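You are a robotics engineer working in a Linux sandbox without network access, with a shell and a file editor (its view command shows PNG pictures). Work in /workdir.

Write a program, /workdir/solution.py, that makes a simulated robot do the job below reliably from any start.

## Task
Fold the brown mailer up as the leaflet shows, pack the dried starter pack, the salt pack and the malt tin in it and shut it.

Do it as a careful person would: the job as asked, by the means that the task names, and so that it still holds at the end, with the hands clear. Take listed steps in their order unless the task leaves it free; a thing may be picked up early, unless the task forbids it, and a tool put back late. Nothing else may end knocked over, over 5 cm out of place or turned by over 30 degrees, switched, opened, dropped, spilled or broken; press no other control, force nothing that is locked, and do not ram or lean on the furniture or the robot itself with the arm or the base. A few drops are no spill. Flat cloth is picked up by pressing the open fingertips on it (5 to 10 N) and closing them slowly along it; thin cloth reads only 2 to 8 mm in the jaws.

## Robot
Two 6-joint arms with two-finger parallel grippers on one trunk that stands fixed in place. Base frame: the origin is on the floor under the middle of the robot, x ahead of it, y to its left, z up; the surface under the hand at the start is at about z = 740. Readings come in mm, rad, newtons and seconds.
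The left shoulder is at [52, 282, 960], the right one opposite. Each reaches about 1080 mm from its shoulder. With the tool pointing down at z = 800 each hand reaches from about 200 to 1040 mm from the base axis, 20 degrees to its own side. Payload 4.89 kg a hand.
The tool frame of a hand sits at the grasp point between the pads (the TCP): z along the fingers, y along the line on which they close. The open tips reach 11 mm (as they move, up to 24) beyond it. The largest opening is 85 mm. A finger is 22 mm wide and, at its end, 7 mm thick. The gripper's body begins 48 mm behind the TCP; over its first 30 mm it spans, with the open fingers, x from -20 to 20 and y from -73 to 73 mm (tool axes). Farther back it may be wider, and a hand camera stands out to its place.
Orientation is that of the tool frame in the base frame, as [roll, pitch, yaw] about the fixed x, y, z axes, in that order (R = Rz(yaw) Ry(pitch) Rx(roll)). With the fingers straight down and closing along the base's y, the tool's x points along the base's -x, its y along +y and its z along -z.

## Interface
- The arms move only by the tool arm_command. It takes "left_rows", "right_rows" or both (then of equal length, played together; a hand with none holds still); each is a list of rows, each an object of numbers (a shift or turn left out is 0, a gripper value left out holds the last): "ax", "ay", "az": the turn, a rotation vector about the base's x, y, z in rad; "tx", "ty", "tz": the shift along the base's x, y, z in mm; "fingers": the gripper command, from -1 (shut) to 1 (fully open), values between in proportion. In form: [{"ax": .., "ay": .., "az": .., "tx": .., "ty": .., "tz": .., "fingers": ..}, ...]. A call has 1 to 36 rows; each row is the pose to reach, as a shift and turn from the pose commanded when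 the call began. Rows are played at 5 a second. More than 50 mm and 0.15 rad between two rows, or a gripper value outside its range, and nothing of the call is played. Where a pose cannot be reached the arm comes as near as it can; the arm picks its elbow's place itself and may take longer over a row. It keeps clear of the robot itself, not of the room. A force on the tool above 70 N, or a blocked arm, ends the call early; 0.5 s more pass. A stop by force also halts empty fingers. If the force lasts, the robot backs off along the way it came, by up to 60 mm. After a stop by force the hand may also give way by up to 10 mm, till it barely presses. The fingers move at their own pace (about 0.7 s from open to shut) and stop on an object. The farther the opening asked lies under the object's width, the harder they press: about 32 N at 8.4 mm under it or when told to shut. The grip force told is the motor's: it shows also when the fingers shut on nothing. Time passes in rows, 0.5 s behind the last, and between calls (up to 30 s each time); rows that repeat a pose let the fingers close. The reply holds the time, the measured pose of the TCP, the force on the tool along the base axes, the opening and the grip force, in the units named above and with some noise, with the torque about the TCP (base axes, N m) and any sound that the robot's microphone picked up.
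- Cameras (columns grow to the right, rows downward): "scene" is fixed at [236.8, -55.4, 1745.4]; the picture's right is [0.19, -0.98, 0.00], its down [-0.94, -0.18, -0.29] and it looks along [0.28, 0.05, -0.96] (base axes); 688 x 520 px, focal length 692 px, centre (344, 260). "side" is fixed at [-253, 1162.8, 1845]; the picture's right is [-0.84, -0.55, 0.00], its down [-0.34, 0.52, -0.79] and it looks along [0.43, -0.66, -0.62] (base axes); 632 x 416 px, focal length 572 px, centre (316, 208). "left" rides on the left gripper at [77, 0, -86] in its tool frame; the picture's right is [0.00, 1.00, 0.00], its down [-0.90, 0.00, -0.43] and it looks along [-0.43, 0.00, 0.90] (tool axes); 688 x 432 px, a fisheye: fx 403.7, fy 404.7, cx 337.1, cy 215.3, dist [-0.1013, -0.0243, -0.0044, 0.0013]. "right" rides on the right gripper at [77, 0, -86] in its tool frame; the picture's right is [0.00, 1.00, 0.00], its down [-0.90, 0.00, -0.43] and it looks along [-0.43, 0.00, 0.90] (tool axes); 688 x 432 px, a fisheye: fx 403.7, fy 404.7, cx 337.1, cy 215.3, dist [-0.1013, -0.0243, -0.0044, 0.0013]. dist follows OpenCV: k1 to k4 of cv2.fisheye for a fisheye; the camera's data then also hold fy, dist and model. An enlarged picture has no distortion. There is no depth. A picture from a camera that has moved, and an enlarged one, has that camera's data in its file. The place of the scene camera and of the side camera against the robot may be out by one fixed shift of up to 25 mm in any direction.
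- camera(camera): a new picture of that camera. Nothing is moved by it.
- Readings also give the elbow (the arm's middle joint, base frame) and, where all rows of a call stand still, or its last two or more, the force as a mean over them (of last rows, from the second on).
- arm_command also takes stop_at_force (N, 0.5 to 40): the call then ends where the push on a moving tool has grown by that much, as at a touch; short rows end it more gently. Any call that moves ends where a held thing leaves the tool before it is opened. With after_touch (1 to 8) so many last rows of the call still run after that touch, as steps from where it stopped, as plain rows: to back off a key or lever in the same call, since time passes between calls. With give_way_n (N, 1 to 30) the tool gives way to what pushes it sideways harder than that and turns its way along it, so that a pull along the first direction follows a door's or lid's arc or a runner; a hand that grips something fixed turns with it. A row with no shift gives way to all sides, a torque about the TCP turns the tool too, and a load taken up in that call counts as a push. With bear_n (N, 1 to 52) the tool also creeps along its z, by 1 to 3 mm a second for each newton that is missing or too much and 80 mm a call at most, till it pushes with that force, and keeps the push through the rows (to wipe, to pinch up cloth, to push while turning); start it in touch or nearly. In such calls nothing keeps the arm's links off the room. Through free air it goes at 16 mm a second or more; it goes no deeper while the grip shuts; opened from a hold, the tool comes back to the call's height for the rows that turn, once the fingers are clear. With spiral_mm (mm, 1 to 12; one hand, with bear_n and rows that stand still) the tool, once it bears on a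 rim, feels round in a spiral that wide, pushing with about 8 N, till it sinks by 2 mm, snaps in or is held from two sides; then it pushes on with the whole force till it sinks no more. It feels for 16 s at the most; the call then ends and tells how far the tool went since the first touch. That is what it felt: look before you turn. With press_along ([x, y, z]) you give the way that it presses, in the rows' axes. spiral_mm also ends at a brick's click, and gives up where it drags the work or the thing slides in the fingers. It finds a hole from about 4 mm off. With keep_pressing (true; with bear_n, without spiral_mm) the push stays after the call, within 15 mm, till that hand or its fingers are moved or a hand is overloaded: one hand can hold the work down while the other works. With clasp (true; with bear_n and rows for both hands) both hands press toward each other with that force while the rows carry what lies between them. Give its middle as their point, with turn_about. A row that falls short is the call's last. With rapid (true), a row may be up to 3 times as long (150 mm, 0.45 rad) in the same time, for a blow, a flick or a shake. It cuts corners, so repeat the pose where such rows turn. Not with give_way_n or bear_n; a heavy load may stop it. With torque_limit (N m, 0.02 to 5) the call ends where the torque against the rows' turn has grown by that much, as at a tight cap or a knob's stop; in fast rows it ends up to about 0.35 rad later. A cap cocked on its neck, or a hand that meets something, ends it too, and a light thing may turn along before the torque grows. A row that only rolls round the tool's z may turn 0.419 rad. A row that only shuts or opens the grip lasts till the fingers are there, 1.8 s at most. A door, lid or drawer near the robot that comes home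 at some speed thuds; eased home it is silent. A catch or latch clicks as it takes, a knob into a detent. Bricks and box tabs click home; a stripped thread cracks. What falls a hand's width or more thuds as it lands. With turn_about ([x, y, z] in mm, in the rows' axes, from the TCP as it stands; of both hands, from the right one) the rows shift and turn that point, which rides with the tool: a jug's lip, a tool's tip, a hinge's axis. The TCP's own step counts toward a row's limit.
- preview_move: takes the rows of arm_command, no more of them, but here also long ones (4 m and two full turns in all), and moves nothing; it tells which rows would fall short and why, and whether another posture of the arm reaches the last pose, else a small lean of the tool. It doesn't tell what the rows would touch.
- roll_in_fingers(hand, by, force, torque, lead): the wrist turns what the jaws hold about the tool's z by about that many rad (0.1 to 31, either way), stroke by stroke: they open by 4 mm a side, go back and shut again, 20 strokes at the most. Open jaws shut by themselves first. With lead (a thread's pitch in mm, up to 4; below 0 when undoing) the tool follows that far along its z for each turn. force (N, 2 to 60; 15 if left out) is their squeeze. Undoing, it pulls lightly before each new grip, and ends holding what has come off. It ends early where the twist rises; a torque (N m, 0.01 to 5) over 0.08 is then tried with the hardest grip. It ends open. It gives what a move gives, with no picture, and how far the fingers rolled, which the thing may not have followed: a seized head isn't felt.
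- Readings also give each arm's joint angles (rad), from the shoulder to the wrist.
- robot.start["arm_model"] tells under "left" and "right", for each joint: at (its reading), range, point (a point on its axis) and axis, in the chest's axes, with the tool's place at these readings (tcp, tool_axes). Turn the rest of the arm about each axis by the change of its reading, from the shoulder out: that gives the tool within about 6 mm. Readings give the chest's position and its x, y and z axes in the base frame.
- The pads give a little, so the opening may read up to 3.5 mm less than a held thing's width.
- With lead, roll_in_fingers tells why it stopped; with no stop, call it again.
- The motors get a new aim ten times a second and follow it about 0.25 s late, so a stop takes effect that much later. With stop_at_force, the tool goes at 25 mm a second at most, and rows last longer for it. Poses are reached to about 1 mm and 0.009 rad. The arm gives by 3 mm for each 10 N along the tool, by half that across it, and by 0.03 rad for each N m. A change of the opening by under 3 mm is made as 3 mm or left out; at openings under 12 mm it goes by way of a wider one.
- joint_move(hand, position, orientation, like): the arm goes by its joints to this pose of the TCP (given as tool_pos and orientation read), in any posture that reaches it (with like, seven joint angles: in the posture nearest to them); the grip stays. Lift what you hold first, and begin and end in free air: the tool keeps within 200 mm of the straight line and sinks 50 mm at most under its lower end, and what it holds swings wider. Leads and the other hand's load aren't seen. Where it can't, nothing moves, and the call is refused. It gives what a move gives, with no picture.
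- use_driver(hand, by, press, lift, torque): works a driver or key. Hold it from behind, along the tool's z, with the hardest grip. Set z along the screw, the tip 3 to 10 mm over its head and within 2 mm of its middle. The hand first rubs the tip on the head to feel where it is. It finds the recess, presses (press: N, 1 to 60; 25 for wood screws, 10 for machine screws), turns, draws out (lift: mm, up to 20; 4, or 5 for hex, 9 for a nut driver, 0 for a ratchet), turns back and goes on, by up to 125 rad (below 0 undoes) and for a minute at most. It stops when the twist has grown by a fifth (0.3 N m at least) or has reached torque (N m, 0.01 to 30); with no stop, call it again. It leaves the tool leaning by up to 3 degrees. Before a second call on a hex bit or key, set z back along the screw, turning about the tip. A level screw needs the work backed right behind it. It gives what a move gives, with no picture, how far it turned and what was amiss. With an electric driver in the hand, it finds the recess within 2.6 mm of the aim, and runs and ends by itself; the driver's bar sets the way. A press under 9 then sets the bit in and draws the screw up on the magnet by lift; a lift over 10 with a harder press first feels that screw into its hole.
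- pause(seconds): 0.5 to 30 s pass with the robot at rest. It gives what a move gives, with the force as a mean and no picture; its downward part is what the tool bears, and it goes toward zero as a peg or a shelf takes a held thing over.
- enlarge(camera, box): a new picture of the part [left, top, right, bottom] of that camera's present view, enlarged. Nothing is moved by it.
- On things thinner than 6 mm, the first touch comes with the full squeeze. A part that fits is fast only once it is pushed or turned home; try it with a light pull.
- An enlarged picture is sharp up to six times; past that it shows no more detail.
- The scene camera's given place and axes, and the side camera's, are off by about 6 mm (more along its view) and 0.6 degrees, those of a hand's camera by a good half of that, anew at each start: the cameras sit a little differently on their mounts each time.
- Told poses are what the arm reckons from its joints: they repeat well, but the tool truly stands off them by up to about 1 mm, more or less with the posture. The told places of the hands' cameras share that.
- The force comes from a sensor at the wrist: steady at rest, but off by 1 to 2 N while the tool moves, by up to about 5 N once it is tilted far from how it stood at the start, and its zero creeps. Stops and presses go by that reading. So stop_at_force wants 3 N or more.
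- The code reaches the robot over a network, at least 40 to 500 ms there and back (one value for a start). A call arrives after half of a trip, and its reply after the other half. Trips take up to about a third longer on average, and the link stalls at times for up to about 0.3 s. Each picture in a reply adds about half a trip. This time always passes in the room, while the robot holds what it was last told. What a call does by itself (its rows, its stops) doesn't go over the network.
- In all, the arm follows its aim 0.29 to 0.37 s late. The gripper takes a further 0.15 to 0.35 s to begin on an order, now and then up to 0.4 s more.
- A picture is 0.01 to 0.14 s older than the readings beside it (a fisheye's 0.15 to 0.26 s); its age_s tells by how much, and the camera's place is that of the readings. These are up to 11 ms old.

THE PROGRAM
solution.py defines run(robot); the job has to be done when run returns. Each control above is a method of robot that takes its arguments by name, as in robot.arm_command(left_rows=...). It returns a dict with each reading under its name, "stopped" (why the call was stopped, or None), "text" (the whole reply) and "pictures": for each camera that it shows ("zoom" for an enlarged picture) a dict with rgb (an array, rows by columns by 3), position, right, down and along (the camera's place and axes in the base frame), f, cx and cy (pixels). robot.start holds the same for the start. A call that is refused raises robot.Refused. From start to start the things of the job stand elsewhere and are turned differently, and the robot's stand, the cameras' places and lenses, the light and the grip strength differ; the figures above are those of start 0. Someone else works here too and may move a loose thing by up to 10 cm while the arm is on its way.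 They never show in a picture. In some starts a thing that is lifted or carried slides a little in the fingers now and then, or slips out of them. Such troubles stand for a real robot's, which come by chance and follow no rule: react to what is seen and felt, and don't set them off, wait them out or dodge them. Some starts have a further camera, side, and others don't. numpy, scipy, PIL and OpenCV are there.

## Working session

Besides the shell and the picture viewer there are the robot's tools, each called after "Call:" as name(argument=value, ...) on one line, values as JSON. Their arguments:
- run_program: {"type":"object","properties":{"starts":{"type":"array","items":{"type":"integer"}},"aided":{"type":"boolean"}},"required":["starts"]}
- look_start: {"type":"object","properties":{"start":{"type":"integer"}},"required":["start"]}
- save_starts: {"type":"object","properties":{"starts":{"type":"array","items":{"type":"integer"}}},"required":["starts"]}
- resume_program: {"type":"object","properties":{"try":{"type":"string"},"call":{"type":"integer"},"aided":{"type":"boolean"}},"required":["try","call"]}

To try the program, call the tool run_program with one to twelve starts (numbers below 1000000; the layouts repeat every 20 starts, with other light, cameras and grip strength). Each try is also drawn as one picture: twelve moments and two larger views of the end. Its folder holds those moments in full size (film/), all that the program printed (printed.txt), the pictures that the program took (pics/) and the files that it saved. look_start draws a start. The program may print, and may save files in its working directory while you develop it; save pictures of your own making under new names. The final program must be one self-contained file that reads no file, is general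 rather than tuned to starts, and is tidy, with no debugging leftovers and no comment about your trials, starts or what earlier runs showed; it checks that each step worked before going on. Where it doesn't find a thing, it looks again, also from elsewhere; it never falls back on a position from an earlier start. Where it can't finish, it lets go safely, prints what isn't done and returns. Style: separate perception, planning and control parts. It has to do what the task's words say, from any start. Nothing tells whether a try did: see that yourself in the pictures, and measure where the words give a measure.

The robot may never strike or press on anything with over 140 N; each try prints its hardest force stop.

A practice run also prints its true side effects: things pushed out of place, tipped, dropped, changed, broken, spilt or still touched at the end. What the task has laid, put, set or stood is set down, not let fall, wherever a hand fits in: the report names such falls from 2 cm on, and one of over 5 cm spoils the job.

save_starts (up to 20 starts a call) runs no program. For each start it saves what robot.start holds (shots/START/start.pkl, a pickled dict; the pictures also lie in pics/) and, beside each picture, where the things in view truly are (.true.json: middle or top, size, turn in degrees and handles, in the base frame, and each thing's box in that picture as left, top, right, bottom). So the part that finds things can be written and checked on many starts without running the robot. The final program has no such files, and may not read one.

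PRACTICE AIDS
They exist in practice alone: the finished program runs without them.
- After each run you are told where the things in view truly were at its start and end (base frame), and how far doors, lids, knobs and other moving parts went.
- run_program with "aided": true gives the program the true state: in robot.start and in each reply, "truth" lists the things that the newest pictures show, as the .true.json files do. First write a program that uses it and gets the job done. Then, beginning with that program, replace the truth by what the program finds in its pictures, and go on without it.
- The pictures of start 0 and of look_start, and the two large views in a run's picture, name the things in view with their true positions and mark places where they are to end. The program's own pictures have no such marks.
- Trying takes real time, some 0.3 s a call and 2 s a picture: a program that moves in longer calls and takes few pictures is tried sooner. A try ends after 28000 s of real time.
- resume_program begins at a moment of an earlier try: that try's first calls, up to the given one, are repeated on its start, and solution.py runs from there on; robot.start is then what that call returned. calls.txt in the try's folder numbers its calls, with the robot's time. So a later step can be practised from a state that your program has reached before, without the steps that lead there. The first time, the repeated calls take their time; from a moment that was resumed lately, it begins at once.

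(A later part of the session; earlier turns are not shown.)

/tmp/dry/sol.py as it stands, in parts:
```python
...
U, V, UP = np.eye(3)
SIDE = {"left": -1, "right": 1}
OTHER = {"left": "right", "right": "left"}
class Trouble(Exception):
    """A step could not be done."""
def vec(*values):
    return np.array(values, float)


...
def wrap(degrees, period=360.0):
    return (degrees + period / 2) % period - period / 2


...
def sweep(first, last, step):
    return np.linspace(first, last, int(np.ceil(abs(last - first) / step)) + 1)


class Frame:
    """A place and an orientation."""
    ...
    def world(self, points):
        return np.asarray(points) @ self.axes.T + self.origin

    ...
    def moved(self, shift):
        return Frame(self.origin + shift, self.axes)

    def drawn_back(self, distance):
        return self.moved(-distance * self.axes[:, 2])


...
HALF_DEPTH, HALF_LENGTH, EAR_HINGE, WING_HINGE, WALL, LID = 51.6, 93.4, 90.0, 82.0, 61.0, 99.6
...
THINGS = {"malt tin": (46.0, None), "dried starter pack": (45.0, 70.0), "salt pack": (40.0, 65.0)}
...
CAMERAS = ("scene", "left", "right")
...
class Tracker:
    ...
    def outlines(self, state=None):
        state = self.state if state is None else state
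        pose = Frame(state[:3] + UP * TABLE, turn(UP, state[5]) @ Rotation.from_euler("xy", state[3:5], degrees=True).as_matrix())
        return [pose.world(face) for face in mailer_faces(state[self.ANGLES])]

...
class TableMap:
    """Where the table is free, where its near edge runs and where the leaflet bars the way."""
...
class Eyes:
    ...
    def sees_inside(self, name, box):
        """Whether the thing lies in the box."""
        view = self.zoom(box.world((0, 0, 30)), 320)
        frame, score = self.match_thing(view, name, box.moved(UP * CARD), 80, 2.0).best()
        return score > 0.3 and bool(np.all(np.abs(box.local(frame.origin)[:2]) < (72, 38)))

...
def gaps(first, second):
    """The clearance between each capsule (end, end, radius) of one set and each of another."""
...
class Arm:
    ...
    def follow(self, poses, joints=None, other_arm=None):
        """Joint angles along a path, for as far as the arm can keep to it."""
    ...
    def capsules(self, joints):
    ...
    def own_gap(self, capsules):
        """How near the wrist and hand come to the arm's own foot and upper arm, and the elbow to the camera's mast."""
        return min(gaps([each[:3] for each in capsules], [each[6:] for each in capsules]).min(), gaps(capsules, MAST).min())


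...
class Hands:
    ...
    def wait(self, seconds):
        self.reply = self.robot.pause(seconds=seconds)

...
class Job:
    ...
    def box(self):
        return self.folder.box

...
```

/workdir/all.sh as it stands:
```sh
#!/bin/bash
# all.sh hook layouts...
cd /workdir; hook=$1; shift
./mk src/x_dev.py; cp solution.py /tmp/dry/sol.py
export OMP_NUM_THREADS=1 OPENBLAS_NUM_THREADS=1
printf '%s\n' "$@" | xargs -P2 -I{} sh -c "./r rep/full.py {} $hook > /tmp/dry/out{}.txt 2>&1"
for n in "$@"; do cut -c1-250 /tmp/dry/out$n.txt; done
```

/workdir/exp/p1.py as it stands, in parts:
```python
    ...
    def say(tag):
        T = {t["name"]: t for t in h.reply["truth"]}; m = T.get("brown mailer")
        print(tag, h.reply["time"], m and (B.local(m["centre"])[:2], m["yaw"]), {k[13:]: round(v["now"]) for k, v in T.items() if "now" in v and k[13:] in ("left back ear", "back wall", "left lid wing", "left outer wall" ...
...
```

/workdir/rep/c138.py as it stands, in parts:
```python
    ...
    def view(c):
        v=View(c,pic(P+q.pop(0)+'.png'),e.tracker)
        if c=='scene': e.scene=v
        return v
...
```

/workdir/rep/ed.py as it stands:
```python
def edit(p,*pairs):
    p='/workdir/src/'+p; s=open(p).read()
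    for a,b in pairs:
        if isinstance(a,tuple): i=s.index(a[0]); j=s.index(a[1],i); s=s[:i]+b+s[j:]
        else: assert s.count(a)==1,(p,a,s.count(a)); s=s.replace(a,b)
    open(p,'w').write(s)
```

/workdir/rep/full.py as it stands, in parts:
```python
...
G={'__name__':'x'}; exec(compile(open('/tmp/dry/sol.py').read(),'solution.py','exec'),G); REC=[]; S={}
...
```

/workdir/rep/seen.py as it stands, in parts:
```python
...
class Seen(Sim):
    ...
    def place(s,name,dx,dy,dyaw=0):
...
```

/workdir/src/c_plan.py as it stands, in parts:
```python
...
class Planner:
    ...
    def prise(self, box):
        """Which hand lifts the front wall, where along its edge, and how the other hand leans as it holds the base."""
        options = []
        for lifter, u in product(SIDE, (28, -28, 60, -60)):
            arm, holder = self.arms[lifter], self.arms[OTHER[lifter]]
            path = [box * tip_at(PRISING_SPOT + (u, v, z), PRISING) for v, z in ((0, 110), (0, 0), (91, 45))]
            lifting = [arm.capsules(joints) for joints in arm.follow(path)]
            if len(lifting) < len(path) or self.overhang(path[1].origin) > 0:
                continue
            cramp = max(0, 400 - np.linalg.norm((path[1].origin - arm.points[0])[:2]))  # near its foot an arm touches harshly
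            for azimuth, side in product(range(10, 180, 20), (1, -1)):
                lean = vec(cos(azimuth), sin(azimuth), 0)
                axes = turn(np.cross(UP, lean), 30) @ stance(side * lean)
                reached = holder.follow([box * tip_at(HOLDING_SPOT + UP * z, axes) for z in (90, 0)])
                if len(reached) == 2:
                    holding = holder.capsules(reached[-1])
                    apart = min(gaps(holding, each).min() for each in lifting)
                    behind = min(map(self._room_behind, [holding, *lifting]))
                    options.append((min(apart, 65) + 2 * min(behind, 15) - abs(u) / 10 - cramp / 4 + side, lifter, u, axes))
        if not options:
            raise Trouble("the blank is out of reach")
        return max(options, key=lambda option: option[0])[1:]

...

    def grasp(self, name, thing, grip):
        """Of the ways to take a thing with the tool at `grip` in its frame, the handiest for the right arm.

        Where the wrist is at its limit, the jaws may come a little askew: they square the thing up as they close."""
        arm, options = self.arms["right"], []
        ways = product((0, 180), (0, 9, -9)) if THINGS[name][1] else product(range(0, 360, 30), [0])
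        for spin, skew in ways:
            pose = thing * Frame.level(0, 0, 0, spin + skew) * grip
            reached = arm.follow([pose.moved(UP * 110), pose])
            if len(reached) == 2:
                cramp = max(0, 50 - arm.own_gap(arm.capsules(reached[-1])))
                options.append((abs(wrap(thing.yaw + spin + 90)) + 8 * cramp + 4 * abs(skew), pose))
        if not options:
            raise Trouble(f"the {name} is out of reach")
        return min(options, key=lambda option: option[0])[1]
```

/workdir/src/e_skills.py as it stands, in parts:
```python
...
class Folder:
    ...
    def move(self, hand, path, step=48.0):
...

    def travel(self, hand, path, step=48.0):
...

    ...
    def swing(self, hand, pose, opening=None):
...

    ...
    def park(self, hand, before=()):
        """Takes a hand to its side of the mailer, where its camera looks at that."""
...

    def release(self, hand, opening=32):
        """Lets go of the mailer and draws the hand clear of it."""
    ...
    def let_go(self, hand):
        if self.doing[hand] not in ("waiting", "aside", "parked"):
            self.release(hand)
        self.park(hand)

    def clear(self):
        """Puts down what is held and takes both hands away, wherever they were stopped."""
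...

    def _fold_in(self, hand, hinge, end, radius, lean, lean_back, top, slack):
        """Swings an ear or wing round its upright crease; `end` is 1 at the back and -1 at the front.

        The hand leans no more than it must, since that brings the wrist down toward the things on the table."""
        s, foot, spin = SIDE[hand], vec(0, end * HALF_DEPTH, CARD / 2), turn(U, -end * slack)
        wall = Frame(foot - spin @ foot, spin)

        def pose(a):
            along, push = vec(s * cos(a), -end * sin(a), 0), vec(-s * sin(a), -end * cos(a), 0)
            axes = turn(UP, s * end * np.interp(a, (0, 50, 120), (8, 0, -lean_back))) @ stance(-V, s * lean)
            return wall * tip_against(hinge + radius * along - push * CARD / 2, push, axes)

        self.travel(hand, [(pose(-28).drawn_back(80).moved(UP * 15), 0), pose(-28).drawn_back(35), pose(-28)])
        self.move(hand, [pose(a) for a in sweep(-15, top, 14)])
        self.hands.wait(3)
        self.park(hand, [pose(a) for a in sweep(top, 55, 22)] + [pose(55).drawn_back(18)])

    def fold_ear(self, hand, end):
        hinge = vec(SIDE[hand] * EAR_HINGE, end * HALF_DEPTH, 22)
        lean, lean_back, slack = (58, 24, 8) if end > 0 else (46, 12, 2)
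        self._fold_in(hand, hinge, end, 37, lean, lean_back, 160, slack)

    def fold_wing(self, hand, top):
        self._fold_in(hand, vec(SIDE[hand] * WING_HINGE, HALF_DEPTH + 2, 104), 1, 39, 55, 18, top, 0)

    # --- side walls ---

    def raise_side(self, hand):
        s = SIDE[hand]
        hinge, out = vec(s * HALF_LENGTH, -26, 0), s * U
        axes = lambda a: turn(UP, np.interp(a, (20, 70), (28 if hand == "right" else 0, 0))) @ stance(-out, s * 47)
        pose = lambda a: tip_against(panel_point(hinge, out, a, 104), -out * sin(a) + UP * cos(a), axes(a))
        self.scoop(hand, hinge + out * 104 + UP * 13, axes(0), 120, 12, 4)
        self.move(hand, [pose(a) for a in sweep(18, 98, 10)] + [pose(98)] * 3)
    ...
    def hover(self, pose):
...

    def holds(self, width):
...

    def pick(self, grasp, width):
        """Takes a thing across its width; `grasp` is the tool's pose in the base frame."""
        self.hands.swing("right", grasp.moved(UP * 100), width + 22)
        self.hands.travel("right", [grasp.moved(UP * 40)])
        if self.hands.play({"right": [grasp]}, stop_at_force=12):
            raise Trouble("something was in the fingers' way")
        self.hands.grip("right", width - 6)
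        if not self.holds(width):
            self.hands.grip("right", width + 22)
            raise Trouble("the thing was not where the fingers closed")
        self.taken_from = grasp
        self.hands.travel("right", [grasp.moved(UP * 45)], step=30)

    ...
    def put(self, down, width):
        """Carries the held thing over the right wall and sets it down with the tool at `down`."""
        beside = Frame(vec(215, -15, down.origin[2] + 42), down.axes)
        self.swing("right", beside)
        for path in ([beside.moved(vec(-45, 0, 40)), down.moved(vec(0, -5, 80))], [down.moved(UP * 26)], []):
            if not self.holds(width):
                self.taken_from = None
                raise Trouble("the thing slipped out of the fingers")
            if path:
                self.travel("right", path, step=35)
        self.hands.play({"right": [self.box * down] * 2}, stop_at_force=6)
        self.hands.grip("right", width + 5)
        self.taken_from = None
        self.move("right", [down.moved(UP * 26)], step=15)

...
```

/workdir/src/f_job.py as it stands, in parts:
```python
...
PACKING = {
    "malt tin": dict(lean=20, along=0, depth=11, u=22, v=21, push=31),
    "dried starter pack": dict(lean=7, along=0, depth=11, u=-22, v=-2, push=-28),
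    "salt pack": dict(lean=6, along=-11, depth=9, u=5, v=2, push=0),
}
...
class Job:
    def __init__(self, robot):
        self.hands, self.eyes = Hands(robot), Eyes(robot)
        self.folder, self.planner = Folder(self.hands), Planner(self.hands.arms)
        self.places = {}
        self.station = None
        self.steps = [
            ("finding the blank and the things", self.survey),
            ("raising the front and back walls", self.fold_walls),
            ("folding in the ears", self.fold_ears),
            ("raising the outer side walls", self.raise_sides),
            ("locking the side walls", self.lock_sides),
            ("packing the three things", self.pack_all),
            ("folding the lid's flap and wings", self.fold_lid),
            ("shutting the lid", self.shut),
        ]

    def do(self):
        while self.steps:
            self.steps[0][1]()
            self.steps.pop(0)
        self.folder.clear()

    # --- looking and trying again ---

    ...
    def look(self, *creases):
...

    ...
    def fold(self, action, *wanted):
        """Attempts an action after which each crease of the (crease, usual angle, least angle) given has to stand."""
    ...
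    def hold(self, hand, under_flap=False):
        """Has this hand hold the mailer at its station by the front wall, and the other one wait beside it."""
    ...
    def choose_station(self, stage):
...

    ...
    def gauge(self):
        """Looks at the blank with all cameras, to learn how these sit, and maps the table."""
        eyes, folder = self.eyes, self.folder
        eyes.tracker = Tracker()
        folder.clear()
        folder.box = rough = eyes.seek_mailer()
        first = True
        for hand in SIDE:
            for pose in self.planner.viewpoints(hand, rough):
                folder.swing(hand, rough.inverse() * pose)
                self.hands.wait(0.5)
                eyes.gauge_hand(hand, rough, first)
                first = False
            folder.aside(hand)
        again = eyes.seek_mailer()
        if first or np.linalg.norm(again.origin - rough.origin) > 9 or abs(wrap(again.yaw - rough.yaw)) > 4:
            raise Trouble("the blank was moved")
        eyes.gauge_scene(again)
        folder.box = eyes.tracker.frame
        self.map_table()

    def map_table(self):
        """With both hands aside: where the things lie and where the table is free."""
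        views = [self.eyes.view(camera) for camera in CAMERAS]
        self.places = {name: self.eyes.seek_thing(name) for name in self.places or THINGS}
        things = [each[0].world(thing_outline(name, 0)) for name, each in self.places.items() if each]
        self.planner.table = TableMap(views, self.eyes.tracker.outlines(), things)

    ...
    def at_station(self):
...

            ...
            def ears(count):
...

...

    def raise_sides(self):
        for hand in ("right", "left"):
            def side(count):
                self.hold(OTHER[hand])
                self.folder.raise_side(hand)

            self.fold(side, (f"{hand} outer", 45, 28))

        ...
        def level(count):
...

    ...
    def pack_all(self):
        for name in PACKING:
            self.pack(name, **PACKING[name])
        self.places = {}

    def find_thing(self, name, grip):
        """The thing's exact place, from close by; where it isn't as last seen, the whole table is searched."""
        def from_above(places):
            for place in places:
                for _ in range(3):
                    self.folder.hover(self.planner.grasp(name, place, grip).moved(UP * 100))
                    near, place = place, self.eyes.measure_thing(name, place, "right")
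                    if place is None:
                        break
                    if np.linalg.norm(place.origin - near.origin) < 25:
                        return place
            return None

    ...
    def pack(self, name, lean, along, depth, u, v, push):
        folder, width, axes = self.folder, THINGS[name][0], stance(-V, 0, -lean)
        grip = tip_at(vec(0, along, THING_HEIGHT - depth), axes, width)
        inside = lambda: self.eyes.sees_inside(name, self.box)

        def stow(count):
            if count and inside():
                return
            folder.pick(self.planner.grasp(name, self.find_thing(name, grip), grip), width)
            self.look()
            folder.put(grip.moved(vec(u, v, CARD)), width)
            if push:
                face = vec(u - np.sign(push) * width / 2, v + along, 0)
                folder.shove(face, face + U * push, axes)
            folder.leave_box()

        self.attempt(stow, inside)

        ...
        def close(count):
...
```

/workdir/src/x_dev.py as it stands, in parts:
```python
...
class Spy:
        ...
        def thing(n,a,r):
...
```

```bash
cd /workdir; cp -r src src_046; PYTHONPATH=rep python3 - <<'EOF'
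from ed import edit
edit('e_skills.py',
 ('''        if self.doing[hand] not in ("waiting", "aside", "parked"):
            self.release(hand)
        self.park(hand)
''','''        if self.doing[hand] in ("moving", "pinching", "pressing"):
            self.release(hand)
        self.park(hand)
'''),
 ('def _fold_in(self, hand, hinge, end, radius, lean, lean_back, top, slack):','def _fold_in(self, hand, hinge, end, radius, lean, lean_back, slack, first, top):'),
 ('"""Swings an ear or wing round its upright crease; `end` is 1 at the back and -1 at the front.','"""Swings an ear or wing round its upright crease from `first` to `top`; `end` is 1 at the back, -1 at the front.'),
 ('''        self.travel(hand, [(pose(-28).drawn_back(80).moved(UP * 15), 0), pose(-28).drawn_back(35), pose(-28)])
        self.move(hand, [pose(a) for a in sweep(-15, top, 14)])
''','''        self.travel(hand, [(pose(first).drawn_back(80).moved(UP * 15), 0), pose(first).drawn_back(35), pose(first)])
        self.move(hand, [pose(a) for a in sweep(first + 13, top, 14)])
'''),
 (('    def fold_ear(self, hand, end):','    # --- side walls ---'),'''    def fold_ear(self, hand, end, run_up):
        hinge = vec(SIDE[hand] * EAR_HINGE, end * HALF_DEPTH, 22)
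        lean, lean_back, slack, first = (58, 24, 8, -28) if end > 0 else (46, 12, 2, -38)
        self._fold_in(hand, hinge, end, 37, lean, lean_back, slack, first - run_up, 160)

    def peer_at_front_ear(self, hand):
        """Looks from behind, where an ear that still stands out shows against the table."""
        self.travel(hand, [self.here(hand).moved(V * 120)])
        self.hands.wait(0.5)
        self.doing[hand] = "peering"

    def fold_wing(self, hand, top):
        self._fold_in(hand, vec(SIDE[hand] * WING_HINGE, HALF_DEPTH + 2, 104), 1, 39, 55, 18, 0, -28, top)

'''),
 (('        """Carries the held thing over the right wall and sets it down with the tool at `down`."""','            if not self.holds(width):\n                self.taken_from = None'),
 '''        """Carries the held thing round the lid and over the right wall, and sets it down with the tool at `down`.

        It stays low for as long as it can, so that it would not fall far."""
        here, beside = self.here("right"), Frame(vec(215, -15, down.origin[2] + 42), down.axes)
        if here.origin[0] < 270:
            self.travel("right", [here.moved(U * (270 - here.origin[0]))], step=35)
        self.swing("right", beside.moved(U * 55))
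        for path in ([beside], [beside.moved(vec(-45, 0, 40)), down.moved(vec(0, -5, 80))], [down.moved(UP * 26)], []):
'''))
edit('c_plan.py',
 (('    def grasp(self, name, thing, grip):','        if not options:\n            raise Trouble(f"the {name} is out of reach")'),
 '''    def grasp(self, name, thing, grip, mailer):
        """Of the ways to take a thing with the tool at `grip` in its frame, the handiest that keeps off the mailer's outlines.

        Where the wrist is at its limit, the jaws may come a little askew: they square the thing up as they close."""
        arm, options, rims = self.arms["right"], [], np.vstack(mailer)[::3]
        ways = product((0, 180), (0, 9, -9)) if THINGS[name][1] else product(range(0, 360, 30), [0])
        for spin, skew in ways:
            pose = thing * Frame.level(0, 0, 0, spin + skew) * grip
            reached = [arm.capsules(joints) for joints in arm.follow([pose.moved(UP * z) for z in (110, 55, 0)])]
            room = min(gaps(each, (rims, rims + UP, 0)).min() for each in reached) if len(reached) == 3 else 0
            if room > 3:
                cramp = max(0, 50 - arm.own_gap(reached[-1])) + max(0, 30 - room)
                options.append((abs(wrap(thing.yaw + spin + 90)) + 8 * cramp + 4 * abs(skew), pose))
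'''))
edit('f_job.py',
 ('        self.places = {}\n        self.station = None','        self.places = {name: [] for name in THINGS}\n        self.station = None'),
 ('"""With both hands aside: where the things lie and where the table is free."""','"""With both hands aside: where the things lie that are still to be packed, and where the table is free."""'),
 ('for name in self.places or THINGS}','for name in self.places}'),
 (('        for hand in SIDE:\n            def ears(count):','    def raise_sides(self):'),'''        for hand in SIDE:
            def back(count):
                self.hold(OTHER[hand])
                self.folder.fold_ear(hand, 1, 10 * count)

            def front(count):
                self.hold(OTHER[hand])
                self.folder.fold_ear(hand, -1, 10 * count)
                self.folder.peer_at_front_ear(hand)

            self.fold(back, (f"{hand} back ear", 88, 60))
            self.fold(front, (f"{hand} front ear", 88, 60))

'''),
 ('''            self.pack(name, **PACKING[name])
        self.places = {}
''','''            self.pack(name, **PACKING[name])
            del self.places[name]

    def grasp(self, name, place, grip):
        return self.planner.grasp(name, place, grip, self.eyes.tracker.outlines())

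    def make_room(self):
        """Takes the box back to where it is best packed, off the things that still lie about."""
        self.map_table()
        self.choose_station("sides")
        if not self.at_station():
            self.hold("left")
            self.folder.let_go("left")
'''),
 ('self.folder.hover(self.planner.grasp(name, place, grip).moved(UP * 100))','self.folder.hover(self.grasp(name, place, grip).moved(UP * 100))'),
 ('''        inside = lambda: self.eyes.sees_inside(name, self.box)

        def stow(count):
            if count and inside():
                return
            folder.pick(self.planner.grasp(name, self.find_thing(name, grip), grip), width)
''','''
        def inside():
            self.look()
            return self.eyes.sees_inside(name, self.box)

        def stow(count):
            if count:
                if inside():
                    return
                self.make_room()
            folder.pick(self.grasp(name, self.find_thing(name, grip), grip), width)
'''),
 ('''        folder.clear()
        self.planner.table = TableMap([self.eyes.view(camera) for camera in CAMERAS], self.eyes.tracker.outlines(), [])
''','''        folder.clear()
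        self.map_table()
'''))
EOF
./mk src/x_dev.py; grep -n "LOOKOUTS" src/*.py; cat rep/seen.py | head -80; ls /tmp/stage /tmp/dry | head -60
```

```text
src/f_job.py:13:LOOKOUTS = [Frame.level(x, y, TABLE, -90) for x, y in ((560, 0), (560, -150), (320, -150), (320, 0))]
src/f_job.py:293:            place = from_above(seen + LOOKOUTS) or (seen[0] if seen else None)
"""The stand-in with rendered pictures, camera errors and the real layouts."""
from sim import *
import json,glob
def layout(n):
    T={}
    for f in glob.glob(f'/workdir/shots/{n}/pics/*.true.json'):
        for t in json.load(open(f))['things']:
            if t['name']!='leaflet' or t['centre'][1]>-250: T[t['name']]=t
    g=lambda k:(*T[k]['centre'][:2],T[k]['yaw'])
    edge=[180,284,180,284,236,228,284,180,332,233,180,276,231,188,284,284,235,185,188,180][n]
    L={1:(870,-40,-90),5:(815,130,-90),6:(830,160,-90),11:(835,90,-90),13:(755,180,-90),15:(849,69,-87)}.get(n) or g('leaflet')
    return dict(mailer=g('brown mailer'),items=[g(k) for k in ITEMS],leaflet=(L[0],L[1],L[2]+90)),edge
class Seen(Sim):
    def __init__(s,n,seed=0):
        kw,s.edge=layout(n); s.real=pickle.load(open(f'/workdir/shots/{n}/start.pkl','rb')); s.wall=kw['leaflet'][0]+105; r=np.random.default_rng(seed+n); s.ready=False
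        s.err={'scene':np.r_[r.normal(0,11,3),r.normal(0,.4,3)],**{h:np.r_[r.normal(0,2,3),r.normal(0,.25,3)] for h in H}}; s.rng=r; s.rays={}
        super().__init__(**kw); s.ready=True; s.extra()
        c=s.col=np.zeros((s.m.ngeom+1,3))+(.15,.15,.17)
        for i,g in enumerate(s.gname):
            c[i]={'table':(.80,.70,.52),'leaflet':(.85,.85,.85),'malt tin':(.5,.12,.12),'salt pack':(.15,.3,.5),'dried starter pack':(.86,.78,.58)}.get(g,(.56,.43,.28) if g in [p[0] for p in PAN] else c[i])
    def extra(s): s.start.update({k:s.real[k] for k in('arm_model','chest position','chest axes')})
    def load(s,x): super().load(x); s.extra()
    def picture(s,camera,box=None):
        if not s.ready: return {}
        p={k:v for k,v in s.real['pictures'][camera].items() if k!='rgb'}; Hh,W=s.real['pictures'][camera]['rgb'].shape[:2]; e=s.err[camera]
        if camera=='scene': R=np.column_stack([p[k] for k in('right','down','along')]); M=np.eye(3); pos=np.array(p['position'])
        else:
            b=s.d.body(camera); T=b.xmat.reshape(3,3); a=np.radians(25.5); R=M=T@np.array([[0,1,0],[-np.cos(a),0,-np.sin(a)],[-np.sin(a),0,np.cos(a)]]).T; pos=b.xpos/K+T@[77,0,-86]
            p.update(position=pos,right=R[:,0],down=R[:,1],along=R[:,2])
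        if box: k=W/(box[2]-box[0]); p.update(f=p['f']*k,cx=(p['cx']-box[0])*k,cy=(p['cy']-box[1])*k)
        x,y=np.meshgrid((np.arange(W//2)*2+1-p['cx'])/p['f'],(np.arange(Hh//2)*2+1-p['cy'])/p.get('fy',p['f']))
        if camera=='scene': D=np.dstack([x,y,1+0*x])
        else:
            rr=np.hypot(x,y)+1e-9; th=np.linspace(0,1.3,200); th=np.interp(rr,th*np.polyval([*p['dist'][::-1],1],th**2),th); D=np.dstack([x/rr*np.sin(th),y/rr*np.sin(th),np.cos(th)])
        D=D@(Rot.from_rotvec(M@np.radians(e[3:])).as_matrix()@R).T; D/=np.linalg.norm(D,axis=2,keepdims=True); eye=(pos+M@e[:3])*K
        n=x.size; gid=np.zeros(n,np.int32); dist=np.zeros(n); nr=np.zeros(3*n); hide=[s.m.geom(f'{camera} {g}').id for g in('cam','stalk')] if camera!='scene' else []
        s.m.geom_group[hide]=2; mujoco.mj_kinematics(s.m,s.d); mujoco.mj_multiRay(s.m,s.d,eye,D.ravel(),np.array([1,1,0,0,0,0],np.uint8),True,-1,gid,dist,nr,n,5.); s.m.geom_group[hide]=0
        col=s.col[gid].copy(); hit=(eye+D.reshape(-1,3)*dist[:,None])/K; tb=gid==s.m.geom('table').id
        col[tb&(hit[:,0]<s.edge)]=(.36,.33,.30); col[tb&(hit[:,0]>s.wall)]=(.6,.6,.6); col*=(.62+.38*np.abs(nr.reshape(-1,3)@[-.35,.3,.89]))[:,None]
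        im=cv2.resize(col.reshape(*x.shape,3),(W,Hh))*255+s.rng.normal(0,1.2,(Hh,W,3)); p['rgb']=np.clip(im,0,255).astype(np.uint8); s.last=p['rgb']; return p
    def enlarge(s,camera,box): return dict(stopped=None,text='',pictures={'zoom':s.picture(camera,box)},truth=s.reply()['truth'])
    def reply(s,stopped=None):
        r=super().reply(stopped); r['text']=r['text'].replace('sound: a click','heard: click'); return r
    def place(s,name,dx,dy,dyaw=0):
        q=s.d.joint(name).qpos; q[:2]+=np.array([dx,dy])*K; r=Rot.from_euler('z',dyaw,degrees=True)*Rot.from_quat(np.roll(q[3:],-1)); q[3:]=np.roll(r.as_quat(),1); mujoco.mj_forward(s.m,s.d)
/tmp/dry:
0
1
10
11
12
13
14
15
16
17
18
19
2
3
4
5
6
7
8
9
b2.txt
out0.txt
out1.txt
out10.txt
out11.txt
out12.txt
out13.txt
out14.txt
out15.txt
out16.txt
out17.txt
out18.txt
out19.txt
out2.txt
out3.txt
out4.txt
out5.txt
out6.txt
out7.txt
out8.txt
out9.txt
shot_001.pkl
shot_002.pkl
shot_003.pkl
shot_004.pkl
shot_005.pkl
shot_006.pkl
shot_007.pkl
shot_008.pkl
shot_009.pkl
shot_010.pkl
shot_011.pkl
shot_012.pkl
shot_013.pkl
shot_014.pkl
shot_015.pkl
shot_016.pkl
shot_017.pkl
shot_018.pkl
```

```bash
cd /workdir; cat > /tmp/hook_a.py <<'EOF'
_t=G['tweak']
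def tw(j,spy):
    _t(j,spy); f=j.folder.fold_ear; seen=set()
    def fe(hand,end,run):
        if end<0 and hand not in seen: seen.add(hand); spy.say('SKIP ear',hand); return
        f(hand,end,run)
    j.folder.fold_ear=fe
    ft=j.find_thing; moved=set()
    def find(name,grip):
        if name not in moved:
            moved.add(name); want={'malt tin':(157,165),'salt pack':(150,0),'dried starter pack':(165,95)}[name]
            p=j.box.world((*want,0)); q=s.d.joint(name).qpos[:2]*1000; s.place(name,p[0]-q[0],p[1]-q[1],0); spy.say('MOVED',name)
        return ft(name,grip)
    j.find_thing=find
G['tweak']=tw
EOF
./all.sh /tmp/hook_a.py 16 18; for n in 16 18; do grep -n -A3 "SKIP" /tmp/dry/$n/log.txt | cut -c1-200; grep -A60 "MOVED malt" /tmp/dry/$n/log.txt | grep -v '   >' | cut -c1-170 | head -50; done
```

```text
folding in the ears: it did not come out as it should
folding in the ears: it did not come out as it should
The mailer is folded, packed and shut.
16 sim 835 real 100 {} [array([-47.,   6.,  10.]), array([ 7.,  8., 10.]), array([55., 23., 10.])]
folding in the ears: it did not come out as it should
folding in the ears: it did not come out as it should
The mailer is folded, packed and shut.
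18 sim 854 real 101 {} [array([-48.,   3.,  10.]), array([ 7.,  5., 10.]), array([58., 26., 10.])]
31: 118 t257 SKIP ear left 
32- 122 t259 look 504 334 -90 L1815 err(0.2 -0.2 -0.2) [rfe~0/-8] sc 0.65
33- 130 t273 look 504 334 -90 L1410 err(0.2 -0.2 -0.1) fw=81 [fw~86/81] [rfe~0/-8] sc 0.97
34- 135 t281 look 504 334 -90 L3485 err(0.1 -0.4 -0.1) [rfe~-1/-8] sc 0.97
--
44: 172 t335 SKIP ear right 
45- 176 t337 look 504 334 -90 L1920 err(-0.1 0.1 -0.0) [rbe~88/83] sc 0.79
46- 184 t351 look 503 334 -90 L1445 err(0.1 -0.2 -0.1) fw=81 [fw~86/81] [rbe~88/83] sc 0.97
47- 189 t359 look 503 334 -90 L3430 err(0.1 -0.4 -0.1) sc 0.97
 291 t521 MOVED malt tin 
 294 t524 thing malt 662 174 -90 err [ 0.  -1.9] 10 sc 0.76,0.94
 297 t526 thing malt 662 177 -90 err [0.  0.6] 10 sc 0.84,0.94
 302 t533   pick  err(-0.1 0.1 0.0) liw=90 w45.8 
 304 t533 look 497 334 -90 L1570 err(-0.1 0.1 -0.0) sc 0.96
 312 t546   put  err(-0.1 0.1 -0.0)  
 315 t552   shove  err(-0.3 0.1 -0.0)  
 320 t556 look 497 334 -90 L2170 err(-0.2 0.2 -0.0) sc 0.94
 321 t556 inside malt True [('malt', array([53.5, 24.2, 11.5]), 0), ('drie', array([546.9,  21.9,   8.5]), 0), ('salt', array([331.5, -83.3,   8.5]), 0)] sc 0.90
 321 t556 MOVED dried starter pack 
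 324 t561 thing drie None None sc 0.14,0.13
 330 t571 thing drie 591 169 -157 err [-0.4  0.4] -1 sc 0.91,0.39,0.19,0.91,0.95
 333 t577 thing drie 591 169 -157 err [-0.4  0.4] -1 sc 0.88,0.94
 338 t584   pick  err(-0.2 0.2 -0.0) w44.7 
 339 t584 look 497 334 -90 L950 err(-0.2 0.1 -0.0) sc 0.94
 347 t598   put  err(-0.2 0.1 -0.0)  
 350 t604   shove  err(-0.2 0.1 -0.0)  
 354 t609 look 497 334 -90 L1550 err(-0.2 0.1 -0.0) sc 0.85
 355 t609 inside drie True [('malt', array([53.5, 24.2, 11.5]), 0), ('drie', array([-49.9,  -2.4,  11.5]), 0), ('salt', array([331.5, -83.3,   8.5]), 0)] sc 0.83
 355 t609 MOVED salt pack 
 358 t611 thing salt None None sc 0.26,0.33
 363 t618 thing salt 496 185 -20 err [-0.   0.8] 0 sc 0.91,0.19,0.19,0.91,0.95
 366 t624 thing salt 496 184 -20 err [-1.  -0.2] 0 sc 0.87,0.93
 371 t632   pick  err(-0.2 0.1 -0.0) w39.8 
 372 t632 look 497 334 -90 L805 err(-0.2 0.0 -0.0) sc 0.77
 380 t645   put  err(-0.2 0.0 -0.0)  
 384 t650 look 497 334 -90 L1775 err(-0.2 0.1 0.0) sc 0.81
 385 t650 inside salt True [('malt', array([53.5, 24.2, 11.5]), 0), ('drie', array([-50.4,  -2.3,  11.5]), 0), ('salt', array([ 5. ,  2.8, 11.5]), 0)] sc 0.88
 389 t655 map edge 236 back 712 {} 
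 389 t655 station lid 416 222 -90 
 394 t663 look 498 334 -90 L2425 err(-0.2 0.2 -0.0) sc 0.81
 399 t672   hold_front right err(-0.1 0.1 -0.1) R[ 0.  -0.4  4.6] w2.6  
 401 t672 look 497 334 -90 L1085 err(-0.2 0.0 -0.1) sc 0.55
 403 t677   carry right err(0.6 -0.1 -0.2) R[-2.2  0.3  3.4] w2.6  
 406 t680 look 416 223 -90 L1185 err(-0.2 0.2 -0.0) sc 0.58
 412 t700   fold_flap  err(-0.2 0.2 0.1) tf=53 R[-0.  -0.   0.2] w2.6  HITS {'left spr left lid wing'} 
 414 t700 look 416 222 -90 L1650 err(-0.1 0.2 -0.1) sc 0.54
 419 t714   fold_wing left err(-1.0 -0.1 0.1) llw=93 R[ 0.3  0.2 -0.4] w2.6  HITS {'right palm tuck flap'} 
 421 t714 look 417 222 -90 L1140 err(-0.1 0.4 0.0) sc 0.53
 427 t719 look 417 222 -90 L2555 err(-0.2 0.3 -0.0) sc 0.76
 431 t727   hold_under_flap left err(-0.2 0.0 -0.0) L[ 0.  -0.2  4.9] w2.6  
 433 t727 look 417 222 -90 L1475 err(-0.3 0.1 0.0) sc 0.54
 438 t741   fold_wing right err(0.7 -0.2 -0.3) rlw=94 L[-0.3  0.4  0.8] w2.6  HITS {'left palm tuck flap'} 
 440 t741 look 417 223 -90 L1055 err(-0.3 0.2 0.0) sc 0.53
 442 t751   carry left err(-1.1 0.5 0.7) L[0.4 0.3 0.8] w2.6  
 445 t756 look 417 222 -0 L990 err(0.1 0.3 0.2) sc 0.27
 451 t771 look 417 222 -1 L1020 err(0.1 0.2 0.0) sc 0.74
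 455 t782   back_stop  err(0.0 2.7 -0.1) L[-0.   1.   0.5] w-0.0  
 458 t787 look 417 219 -1 L1660 err(0.2 0.2 -0.1) sc 0.70
 464 t802   tuck_in  err(0.3 -1.2 -0.1) bw=89 lid=67 tf=99 L[0.  0.5 0. ] w-0.0  
31: 117 t255 SKIP ear left 
32- 121 t257 look 464 301 -90 L1625 err(0.4 -0.3 -0.1) [rfe~-1/-8] sc 0.61
33- 129 t271 look 464 302 -90 L1260 err(0.2 -0.4 -0.1) fw=81 [rfe~-1/-8] sc 0.85
34- 134 t280 look 464 302 -90 L3350 err(0.1 -0.5 -0.1) [rfe~-2/-8] sc 0.85
--
44: 171 t335 SKIP ear right 
45- 175 t337 look 463 302 -90 L1900 err(0.2 -0.1 0.0) sc 0.69
46- 183 t353 look 463 302 -90 L1220 err(0.2 -0.3 -0.0) fw=81 sc 0.86
47- 188 t362 look 463 302 -90 L3340 err(0.2 -0.4 -0.0) sc 0.86
 290 t527 MOVED malt tin 
 293 t530 thing malt None None sc 0.11,0.08
 299 t541 thing malt 621 145 -90 err [-0.2  0.6] -90 sc 0.77,0.27,0.17,0.79,0.88
 302 t547 thing malt 622 145 -90 err [0.3 0.6] -90 sc 0.75,0.85
 307 t554   pick  err(0.0 -0.1 -0.0) w45.8 
 308 t554 look 457 302 -90 L985 err(0.1 -0.1 -0.1) sc 0.98
 316 t567   put  err(0.1 -0.1 -0.1)  
 319 t573   shove  err(-0.3 -0.1 -0.1)  
 323 t577 look 457 302 -90 L1595 err(-0.1 -0.1 0.0) sc 0.94
 324 t577 inside malt True [('malt', array([53.8, 23.8, 11.5]), 0), ('drie', array([ 473.4, -210.3,    8.5]), 0), ('salt', array([ 401.1, -127.6,    8.5]), 0)] sc 0.94
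 324 t577 MOVED dried starter pack 
 327 t581 thing drie None None sc 0.30,0.32
 332 t587 thing drie 550 136 -108 err [-0.9  0.1] 1 sc 0.86,0.37,0.20,0.87,0.93
 335 t593 thing drie 550 136 -110 err [-0.9  0.1] -1 sc 0.89,0.94
 340 t601   pick  err(-0.1 -0.1 0.0) w44.7 
 341 t601 look 457 302 -90 L975 err(-0.1 -0.1 -0.0) sc 0.93
 349 t616   put  err(-0.1 -0.1 -0.0)  
 352 t622   shove  err(-0.1 -0.1 -0.0)  
 356 t627 look 457 302 -90 L1590 err(-0.0 -0.0 -0.0) sc 0.84
 357 t627 inside drie True [('malt', array([53.8, 23.8, 11.5]), 0), ('drie', array([-49.8,  -2.6,  11.5]), 0), ('salt', array([ 401.1, -127.6,    8.5]), 0)] sc 0.87
 357 t627 MOVED salt pack 
 360 t630 thing salt None None sc 0.21,0.19
 365 t637 thing salt 456 152 -88 err [0.1 0.8] 0 sc 0.88,0.19,0.18,0.92,0.95
 368 t643 thing salt 456 152 -88 err [0.1 0.8] 0 sc 0.89,0.94
 373 t650   pick  err(6.2 -1.0 0.5) w39.8 HITS {'right cpl right outer wall'} 
 374 t650 look 458 308 -91 L925 err(0.3 -0.1 -0.0) sc 0.79
 382 t662   put  err(0.3 -0.1 -0.0)  
 386 t666 look 458 308 -91 L1875 err(0.2 -0.1 -0.0) sc 0.79
 387 t666 inside salt True [('malt', array([54.9, 24. , 11.5]), 0), ('drie', array([-50.1,  -2.9,  11.5]), 0), ('salt', array([ 5.4,  1.9, 11.5]), 0)] sc 0.93
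 391 t672 map edge 188 back 536 {} 
 391 t672 station lid 456 222 -90 
 396 t680 look 458 308 -91 L2520 err(0.2 -0.1 -0.0) sc 0.79
 401 t689   hold_front right err(0.2 0.1 -0.1) R[ 0.  -0.4  4.7] w2.6  
 403 t689 look 458 308 -91 L1250 err(0.2 -0.1 -0.0) sc 0.62
 405 t694   carry right err(0.8 -0.0 -0.2) R[-2.  -0.5  3.1] w2.6  
 408 t697 look 456 223 -90 L1275 err(-0.0 -0.1 -0.0) sc 0.64
 414 t717   fold_flap  err(0.0 -0.3 0.1) tf=53 R[-0.  -0.   0.2] w2.6  HITS {'left spr left lid wing'} 
 416 t717 look 456 222 -90 L1840 err(0.2 -0.1 -0.0) sc 0.60
 421 t731   fold_wing left err(-0.7 -0.4 0.2) llw=93 R[ 0.3  0.3 -0.4] w2.6  HITS {'right palm tuck flap'} 
 423 t731 look 457 222 -90 L1260 err(-0.0 -0.0 0.0) sc 0.59
 429 t736 look 456 222 -90 L2485 err(0.1 -0.0 0.0) sc 0.75
 433 t744   hold_under_flap left err(0.1 0.0 -0.0) L[ 0.  -0.3  4.9] w2.6  
 435 t744 look 456 222 -90 L1570 err(0.1 -0.2 0.1) sc 0.52
 440 t759   fold_wing right err(1.1 -0.5 -0.2) rlw=94 L[-0.3  0.4  0.8] w2.6  HITS {'left palm tuck flap'} 
 442 t759 look 457 223 -90 L1095 err(0.2 -0.2 0.0) sc 0.51
 444 t769   carry left err(0.3 -0.0 0.2) L[-1.   0.1  0.7] w2.6  
 447 t775 look 456 222 -0 L1275 err(-0.0 0.1 0.0) sc 0.37
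 453 t791 look 456 222 -0 L1250 err(0.0 -0.0 -0.0) sc 0.80
 457 t801   back_stop  err(-0.0 2.8 -0.1) L[-0.   1.   0.4] w-0.0  
 460 t807 look 456 219 -0 L2055 err(-0.0 -0.1 -0.1) sc 0.80
```

```bash
cd /workdir; ./mk src/x_dev.py; cp solution.py runs/sol_050.py; cp solution.py /tmp/dry/sol.py; export OMP_NUM_THREADS=1 OPENBLAS_NUM_THREADS=1; (for n in 0 1 2 3 4 5 6 7 8 9 10 11 12 13 14 15 17 19; do nice ./r rep/full.py $n > /tmp/dry/out$n.txt 2>&1; done) > /dev/null 2>&1 &
```

```text
(no output)
```

Call:
run_program(starts=[116,138,121,123,124,125,126,127,129,132,133,137], aided=true)

```text
start 116: the program ran to its end; ended at 832 s after 429 calls; force stops 0; side effects: none; picture: runs/050_start116/film.png
truly, at the start (base frame, mm): brown mailer middle [468.0, 216.0, 741.0], turned 32.0 degrees; dried starter pack middle [516.0, -213.0, 748.0], turned -66.0 degrees; brown mailer inside top [466.0, 220.0, 743.0], turned 32.0 degrees; salt pack middle [412.0, 3.0, 748.0], turned -110.0 degrees; malt tin middle [625.0, 36.0, 748.0], turned 170.0 degrees; brown mailer right back ear middle [519.0, 345.0, 741.0], turned to 0.0 degrees (shut 90.0, open 0.0); brown mailer right lid wing middle [469.0, 409.0, 741.0], turned to 0.0 degrees (shut 90.0, open 0.0); brown mailer right wall top middle [601.0, 301.0, 741.0], turned to -0.0 degrees (shut 90.0, open 0.0); brown mailer right inner wall middle [629.0, 318.0, 741.0], turned to -0.0 degrees (shut 90.0, open 0.0); brown mailer right outer wall middle [572.0, 283.0, 741.0], turned to -0.0 degrees (shut 90.0, open 0.0); lid disc middle [540.0, -310.0, 750.0], turned -90.0 degrees; leaflet middle [804.0, 62.0, 873.0], turned -90.0 degrees; jar seal middle [445.0, -300.0, 745.0], turned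 -90.0 degrees; brown mailer back wall middle [424.0, 286.0, 741.0], turned to -0.0 degrees (shut 90.0, open 0.0); brown mailer lid middle [381.0, 353.0, 741.0], turned to -0.0 degrees (shut 90.0, open 0.0); brown mailer left front ear middle [416.0, 88.0, 741.0], turned to -0.0 degrees (shut 90.0, open 0.0)
truly, at the end (base frame, mm): brown mailer middle [419.0, 221.0, 741.0], turned 0.0 degrees; dried starter pack middle [366.0, 217.0, 751.0], turned 89.0 degrees; brown mailer inside top [419.0, 225.0, 743.0], turned 0.0 degrees; salt pack middle [424.0, 225.0, 751.0], turned -89.0 degrees; malt tin middle [476.0, 243.0, 751.0], turned -98.0 degrees; airlock block middle [540.0, -570.0, 750.0], turned -90.0 degrees; raisin jar middle [475.0, -440.0, 799.0], turned -90.0 degrees; airlock bell middle [355.0, -490.0, 755.0], turned -90.0 degrees; bored bung middle [355.0, -395.0, 749.0], turned -90.0 degrees; yellow t-shirt middle [492.0, 739.0, 766.0], its own corners (two of the hem, then the upper outer ends) [[510.0, 731.0, 741.0], [476.0, 790.0, 741.0], [454.0, 826.0, 745.0], [558.0, 666.0, 741.0]], the middle of its top edge [492.0, 854.0, 741.0], 24% lying open; mill deck middle [490.0, -993.0, 758.0], turned -90.0 degrees; leaflet middle [754.0, -440.0, 873.0], turned -90.0 degrees; deck rest middle [490.0, -993.0, 746.0], turned -90.0 degrees
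truly, parts that move: brown mailer right back ear turns from 90 (shut) to 0 (open) degrees: 0 at the start, -2.9 to 150.1 on the way, 89.5 at the end; brown mailer right lid wing turns from 90 (shut) to 0 (open) degrees: 0 at the start, 0 to 159.9 on the way, 90.8 at the end; brown mailer right wall top turns from 90 (shut) to 0 (open) degrees: -0 at the start, -0.6 to 99.1 on the way, 91.6 at the end; brown mailer right inner wall turns from 90 (shut) to 0 (open) degrees: -0 at the start, -0 to 109.4 on the way, 87.7 at the end; brown mailer right outer wall turns from 90 (shut) to 0 (open) degrees: -0 at the start, -0 to 90.4 on the way, 89.5 at the end; brown mailer back wall turns from 90 (shut) to 0 (open) degrees: -0 at the start, -0 to 91.3 on the way, 90.9 at the end; brown mailer lid turns from 90 (shut) to 0 (open) degrees: -0 at the start, -2.6 to 91 on the way, 91 at the end; brown mailer left front ear turns from 90 (shut) to 0 (open) degrees: -0 at the start, -19.6 to 155.8 on the way, 89.4 at the end
The mailer is folded, packed and shut.

start 138: the program ran to its end; ended at 1058 s after 503 calls; force stops 0; side effects: none; picture: runs/050_start138/film.png
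truly, at the start (base frame, mm): brown mailer middle [449.0, 197.0, 741.0], turned 132.0 degrees; dried starter pack middle [245.0, -171.0, 748.0], turned 161.0 degrees; brown mailer inside top [446.0, 195.0, 743.0], turned 132.0 degrees; salt pack middle [328.0, -99.0, 748.0], turned -178.0 degrees; malt tin middle [502.0, -42.0, 748.0], turned 90.0 degrees; brown mailer front wall middle [510.0, 252.0, 741.0], turned to 0.0 degrees (shut 90.0, open 0.0); brown mailer right front ear middle [434.0, 335.0, 741.0], turned to -0.0 degrees (shut 90.0, open 0.0); lid disc middle [490.0, -260.0, 750.0], turned -90.0 degrees; leaflet middle [744.0, 222.0, 873.0], turned -88.0 degrees; brown mailer right outer wall middle [366.0, 290.0, 741.0], turned to -0.0 degrees (shut 90.0, open 0.0); jar seal middle [395.0, -250.0, 745.0], turned -90.0 degrees; raisin jar middle [425.0, -390.0, 799.0], turned -90.0 degrees; leaflet middle [704.0, -390.0, 873.0], turned -90.0 degrees; brown mailer left front ear middle [584.0, 168.0, 741.0], turned to -0.0 degrees (shut 90.0, open 0.0); brown mailer right wall top middle [344.0, 315.0, 741.0], turned to -0.0 degrees (shut 90.0, open 0.0); brown mailer right inner wall middle [322.0, 339.0, 741.0], turned to -0.0 degrees (shut 90.0, open 0.0)
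truly, at the end (base frame, mm): brown mailer middle [433.0, 218.0, 741.0], turned 0.0 degrees; dried starter pack middle [379.0, 216.0, 751.0], turned -91.0 degrees; brown mailer inside top [433.0, 222.0, 743.0], turned 0.0 degrees; salt pack middle [440.0, 222.0, 751.0], turned -91.0 degrees; malt tin middle [490.0, 240.0, 751.0], turned 175.0 degrees; airlock block middle [490.0, -520.0, 750.0], turned -90.0 degrees; raisin jar middle [425.0, -390.0, 799.0], turned -90.0 degrees; airlock bell middle [305.0, -440.0, 755.0], turned -90.0 degrees; mill deck middle [440.0, -943.0, 758.0], turned -90.0 degrees; deck rest middle [440.0, -943.0, 746.0], turned -90.0 degrees; notched side panel middle [564.0, -952.0, 783.0], turned -90.0 degrees; plain back panel middle [600.0, -952.0, 783.0], turned -90.0 degrees; leaflet middle [704.0, -390.0, 873.0], turned -90.0 degrees; notched side panel middle [636.0, -952.0, 783.0], turned -90.0 degrees; bored bung middle [305.0, -345.0, 749.0], turned -90.0 degrees; panel rack middle [600.0, -952.0, 750.0], turned -90.0 degrees
truly, parts that move: brown mailer front wall turns from 90 (shut) to 0 (open) degrees: 0 at the start, 0 to 145 on the way, 89.3 at the end; brown mailer right front ear turns from 90 (shut) to 0 (open) degrees: -0 at the start, -19.4 to 157.5 on the way, 89.4 at the end; brown mailer right outer wall turns from 90 (shut) to 0 (open) degrees: -0 at the start, -0 to 90.4 on the way, 89.6 at the end; brown mailer left front ear turns from 90 (shut) to 0 (open) degrees: -0 at the start, -19.4 to 158.2 on the way, 89.4 at the end; brown mailer right wall top turns from 90 (shut) to 0 (open) degrees: -0 at the start, -0.6 to 98.8 on the way, 93.7 at the end; brown mailer right inner wall turns from 90 (shut)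 to 0 (open) degrees: -0 at the start, -0 to 109.6 on the way, 85.6 at the end; brown mailer left lid wing turns from 90 (shut) to 0 (open) degrees: 0 at the start, -1.3 to 157.5 on the way, 90 at the end; brown mailer left inner wall turns from 90 (shut) to 0 (open) degrees: -0 at the start, -0 to 109.2 on the way, 85.7 at the end
raising the outer side walls: it did not come out as it should
packing the three things: the thing slipped out of the fingers
The mailer is folded, packed and shut.

start 121: the program ran to its end; ended at 857 s after 433 calls; force stops 0; side effects: none; picture: runs/050_start121/film.png
truly, at the start (base frame, mm): brown mailer middle [558.0, 76.0, 741.0], turned 34.0 degrees; dried starter pack middle [604.0, -110.0, 748.0], turned 169.0 degrees; brown mailer inside top [556.0, 80.0, 743.0], turned 34.0 degrees; salt pack middle [504.0, -219.0, 748.0], turned -39.0 degrees; malt tin middle [591.0, -244.0, 748.0], turned 177.0 degrees; jar seal middle [495.0, -400.0, 745.0], turned -90.0 degrees; lid disc middle [590.0, -410.0, 750.0], turned -90.0 degrees; brown mailer right back ear middle [606.0, 206.0, 741.0], turned to 0.0 degrees (shut 90.0, open 0.0); stoneware weight middle [405.0, -410.0, 752.0], turned -90.0 degrees; brown mailer right lid wing middle [553.0, 269.0, 741.0], turned to 0.0 degrees (shut 90.0, open 0.0); brown mailer right outer wall middle [660.0, 146.0, 741.0], turned to -0.0 degrees (shut 90.0, open 0.0); brown mailer right wall top middle [688.0, 165.0, 741.0], turned to -0.0 degrees (shut 90.0, open 0.0); brown mailer right inner wall middle [716.0, 184.0, 741.0], turned to -0.0 degrees (shut 90.0, open 0.0); raisin jar middle [525.0, -540.0, 799.0], turned -90.0 degrees; brown mailer back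 wall middle [512.0, 144.0, 741.0], turned to -0.0 degrees (shut 90.0, open 0.0); bored bung middle [405.0, -495.0, 749.0], turned -90.0 degrees
truly, at the end (base frame, mm): brown mailer middle [433.0, 222.0, 741.0], turned 0.0 degrees; dried starter pack middle [380.0, 220.0, 751.0], turned -92.0 degrees; brown mailer inside top [433.0, 226.0, 743.0], turned 0.0 degrees; salt pack middle [438.0, 223.0, 751.0], turned 90.0 degrees; malt tin middle [490.0, 242.0, 751.0], turned -93.0 degrees; airlock bell middle [405.0, -590.0, 755.0], turned -90.0 degrees; raisin jar middle [525.0, -540.0, 799.0], turned -90.0 degrees; airlock block middle [590.0, -670.0, 750.0], turned -90.0 degrees; bored bung middle [405.0, -495.0, 749.0], turned -90.0 degrees; stoneware weight middle [405.0, -410.0, 752.0], turned -90.0 degrees; jar seal middle [495.0, -400.0, 745.0], turned -90.0 degrees; lid disc middle [590.0, -410.0, 750.0], turned -90.0 degrees; leaflet middle [804.0, -540.0, 873.0], turned -90.0 degrees
truly, parts that move: brown mailer right back ear turns from 90 (shut) to 0 (open) degrees: 0 at the start, -3.2 to 150 on the way, 89.5 at the end; brown mailer right lid wing turns from 90 (shut) to 0 (open) degrees: 0 at the start, 0 to 159.4 on the way, 90.9 at the end; brown mailer right outer wall turns from 90 (shut) to 0 (open) degrees: -0 at the start, -0.3 to 90.4 on the way, 89.6 at the end; brown mailer right wall top turns from 90 (shut) to 0 (open) degrees: -0 at the start, -0.7 to 98.7 on the way, 93.3 at the end; brown mailer right inner wall turns from 90 (shut) to 0 (open) degrees: -0 at the start, -0 to 110.1 on the way, 86 at the end; brown mailer back wall turns from 90 (shut) to 0 (open) degrees: -0 at the start, -0 to 91.3 on the way, 91 at the end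; brown mailer left front ear turns from 90 (shut) to 0 (open) degrees: -0 at the start, -19.4 to 157.1 on the way, 89.4 at the end; brown mailer left inner wall turns from 90 (shut) to 0 (open) degrees: -0 at the start, -0 to 109.1 on the way, 85.2 at the end
The mailer is folded, packed and shut.

start 123: the program ran to its end; ended at 867 s after 449 calls; force stops 0; side effects: none; picture: runs/050_start123/film.png
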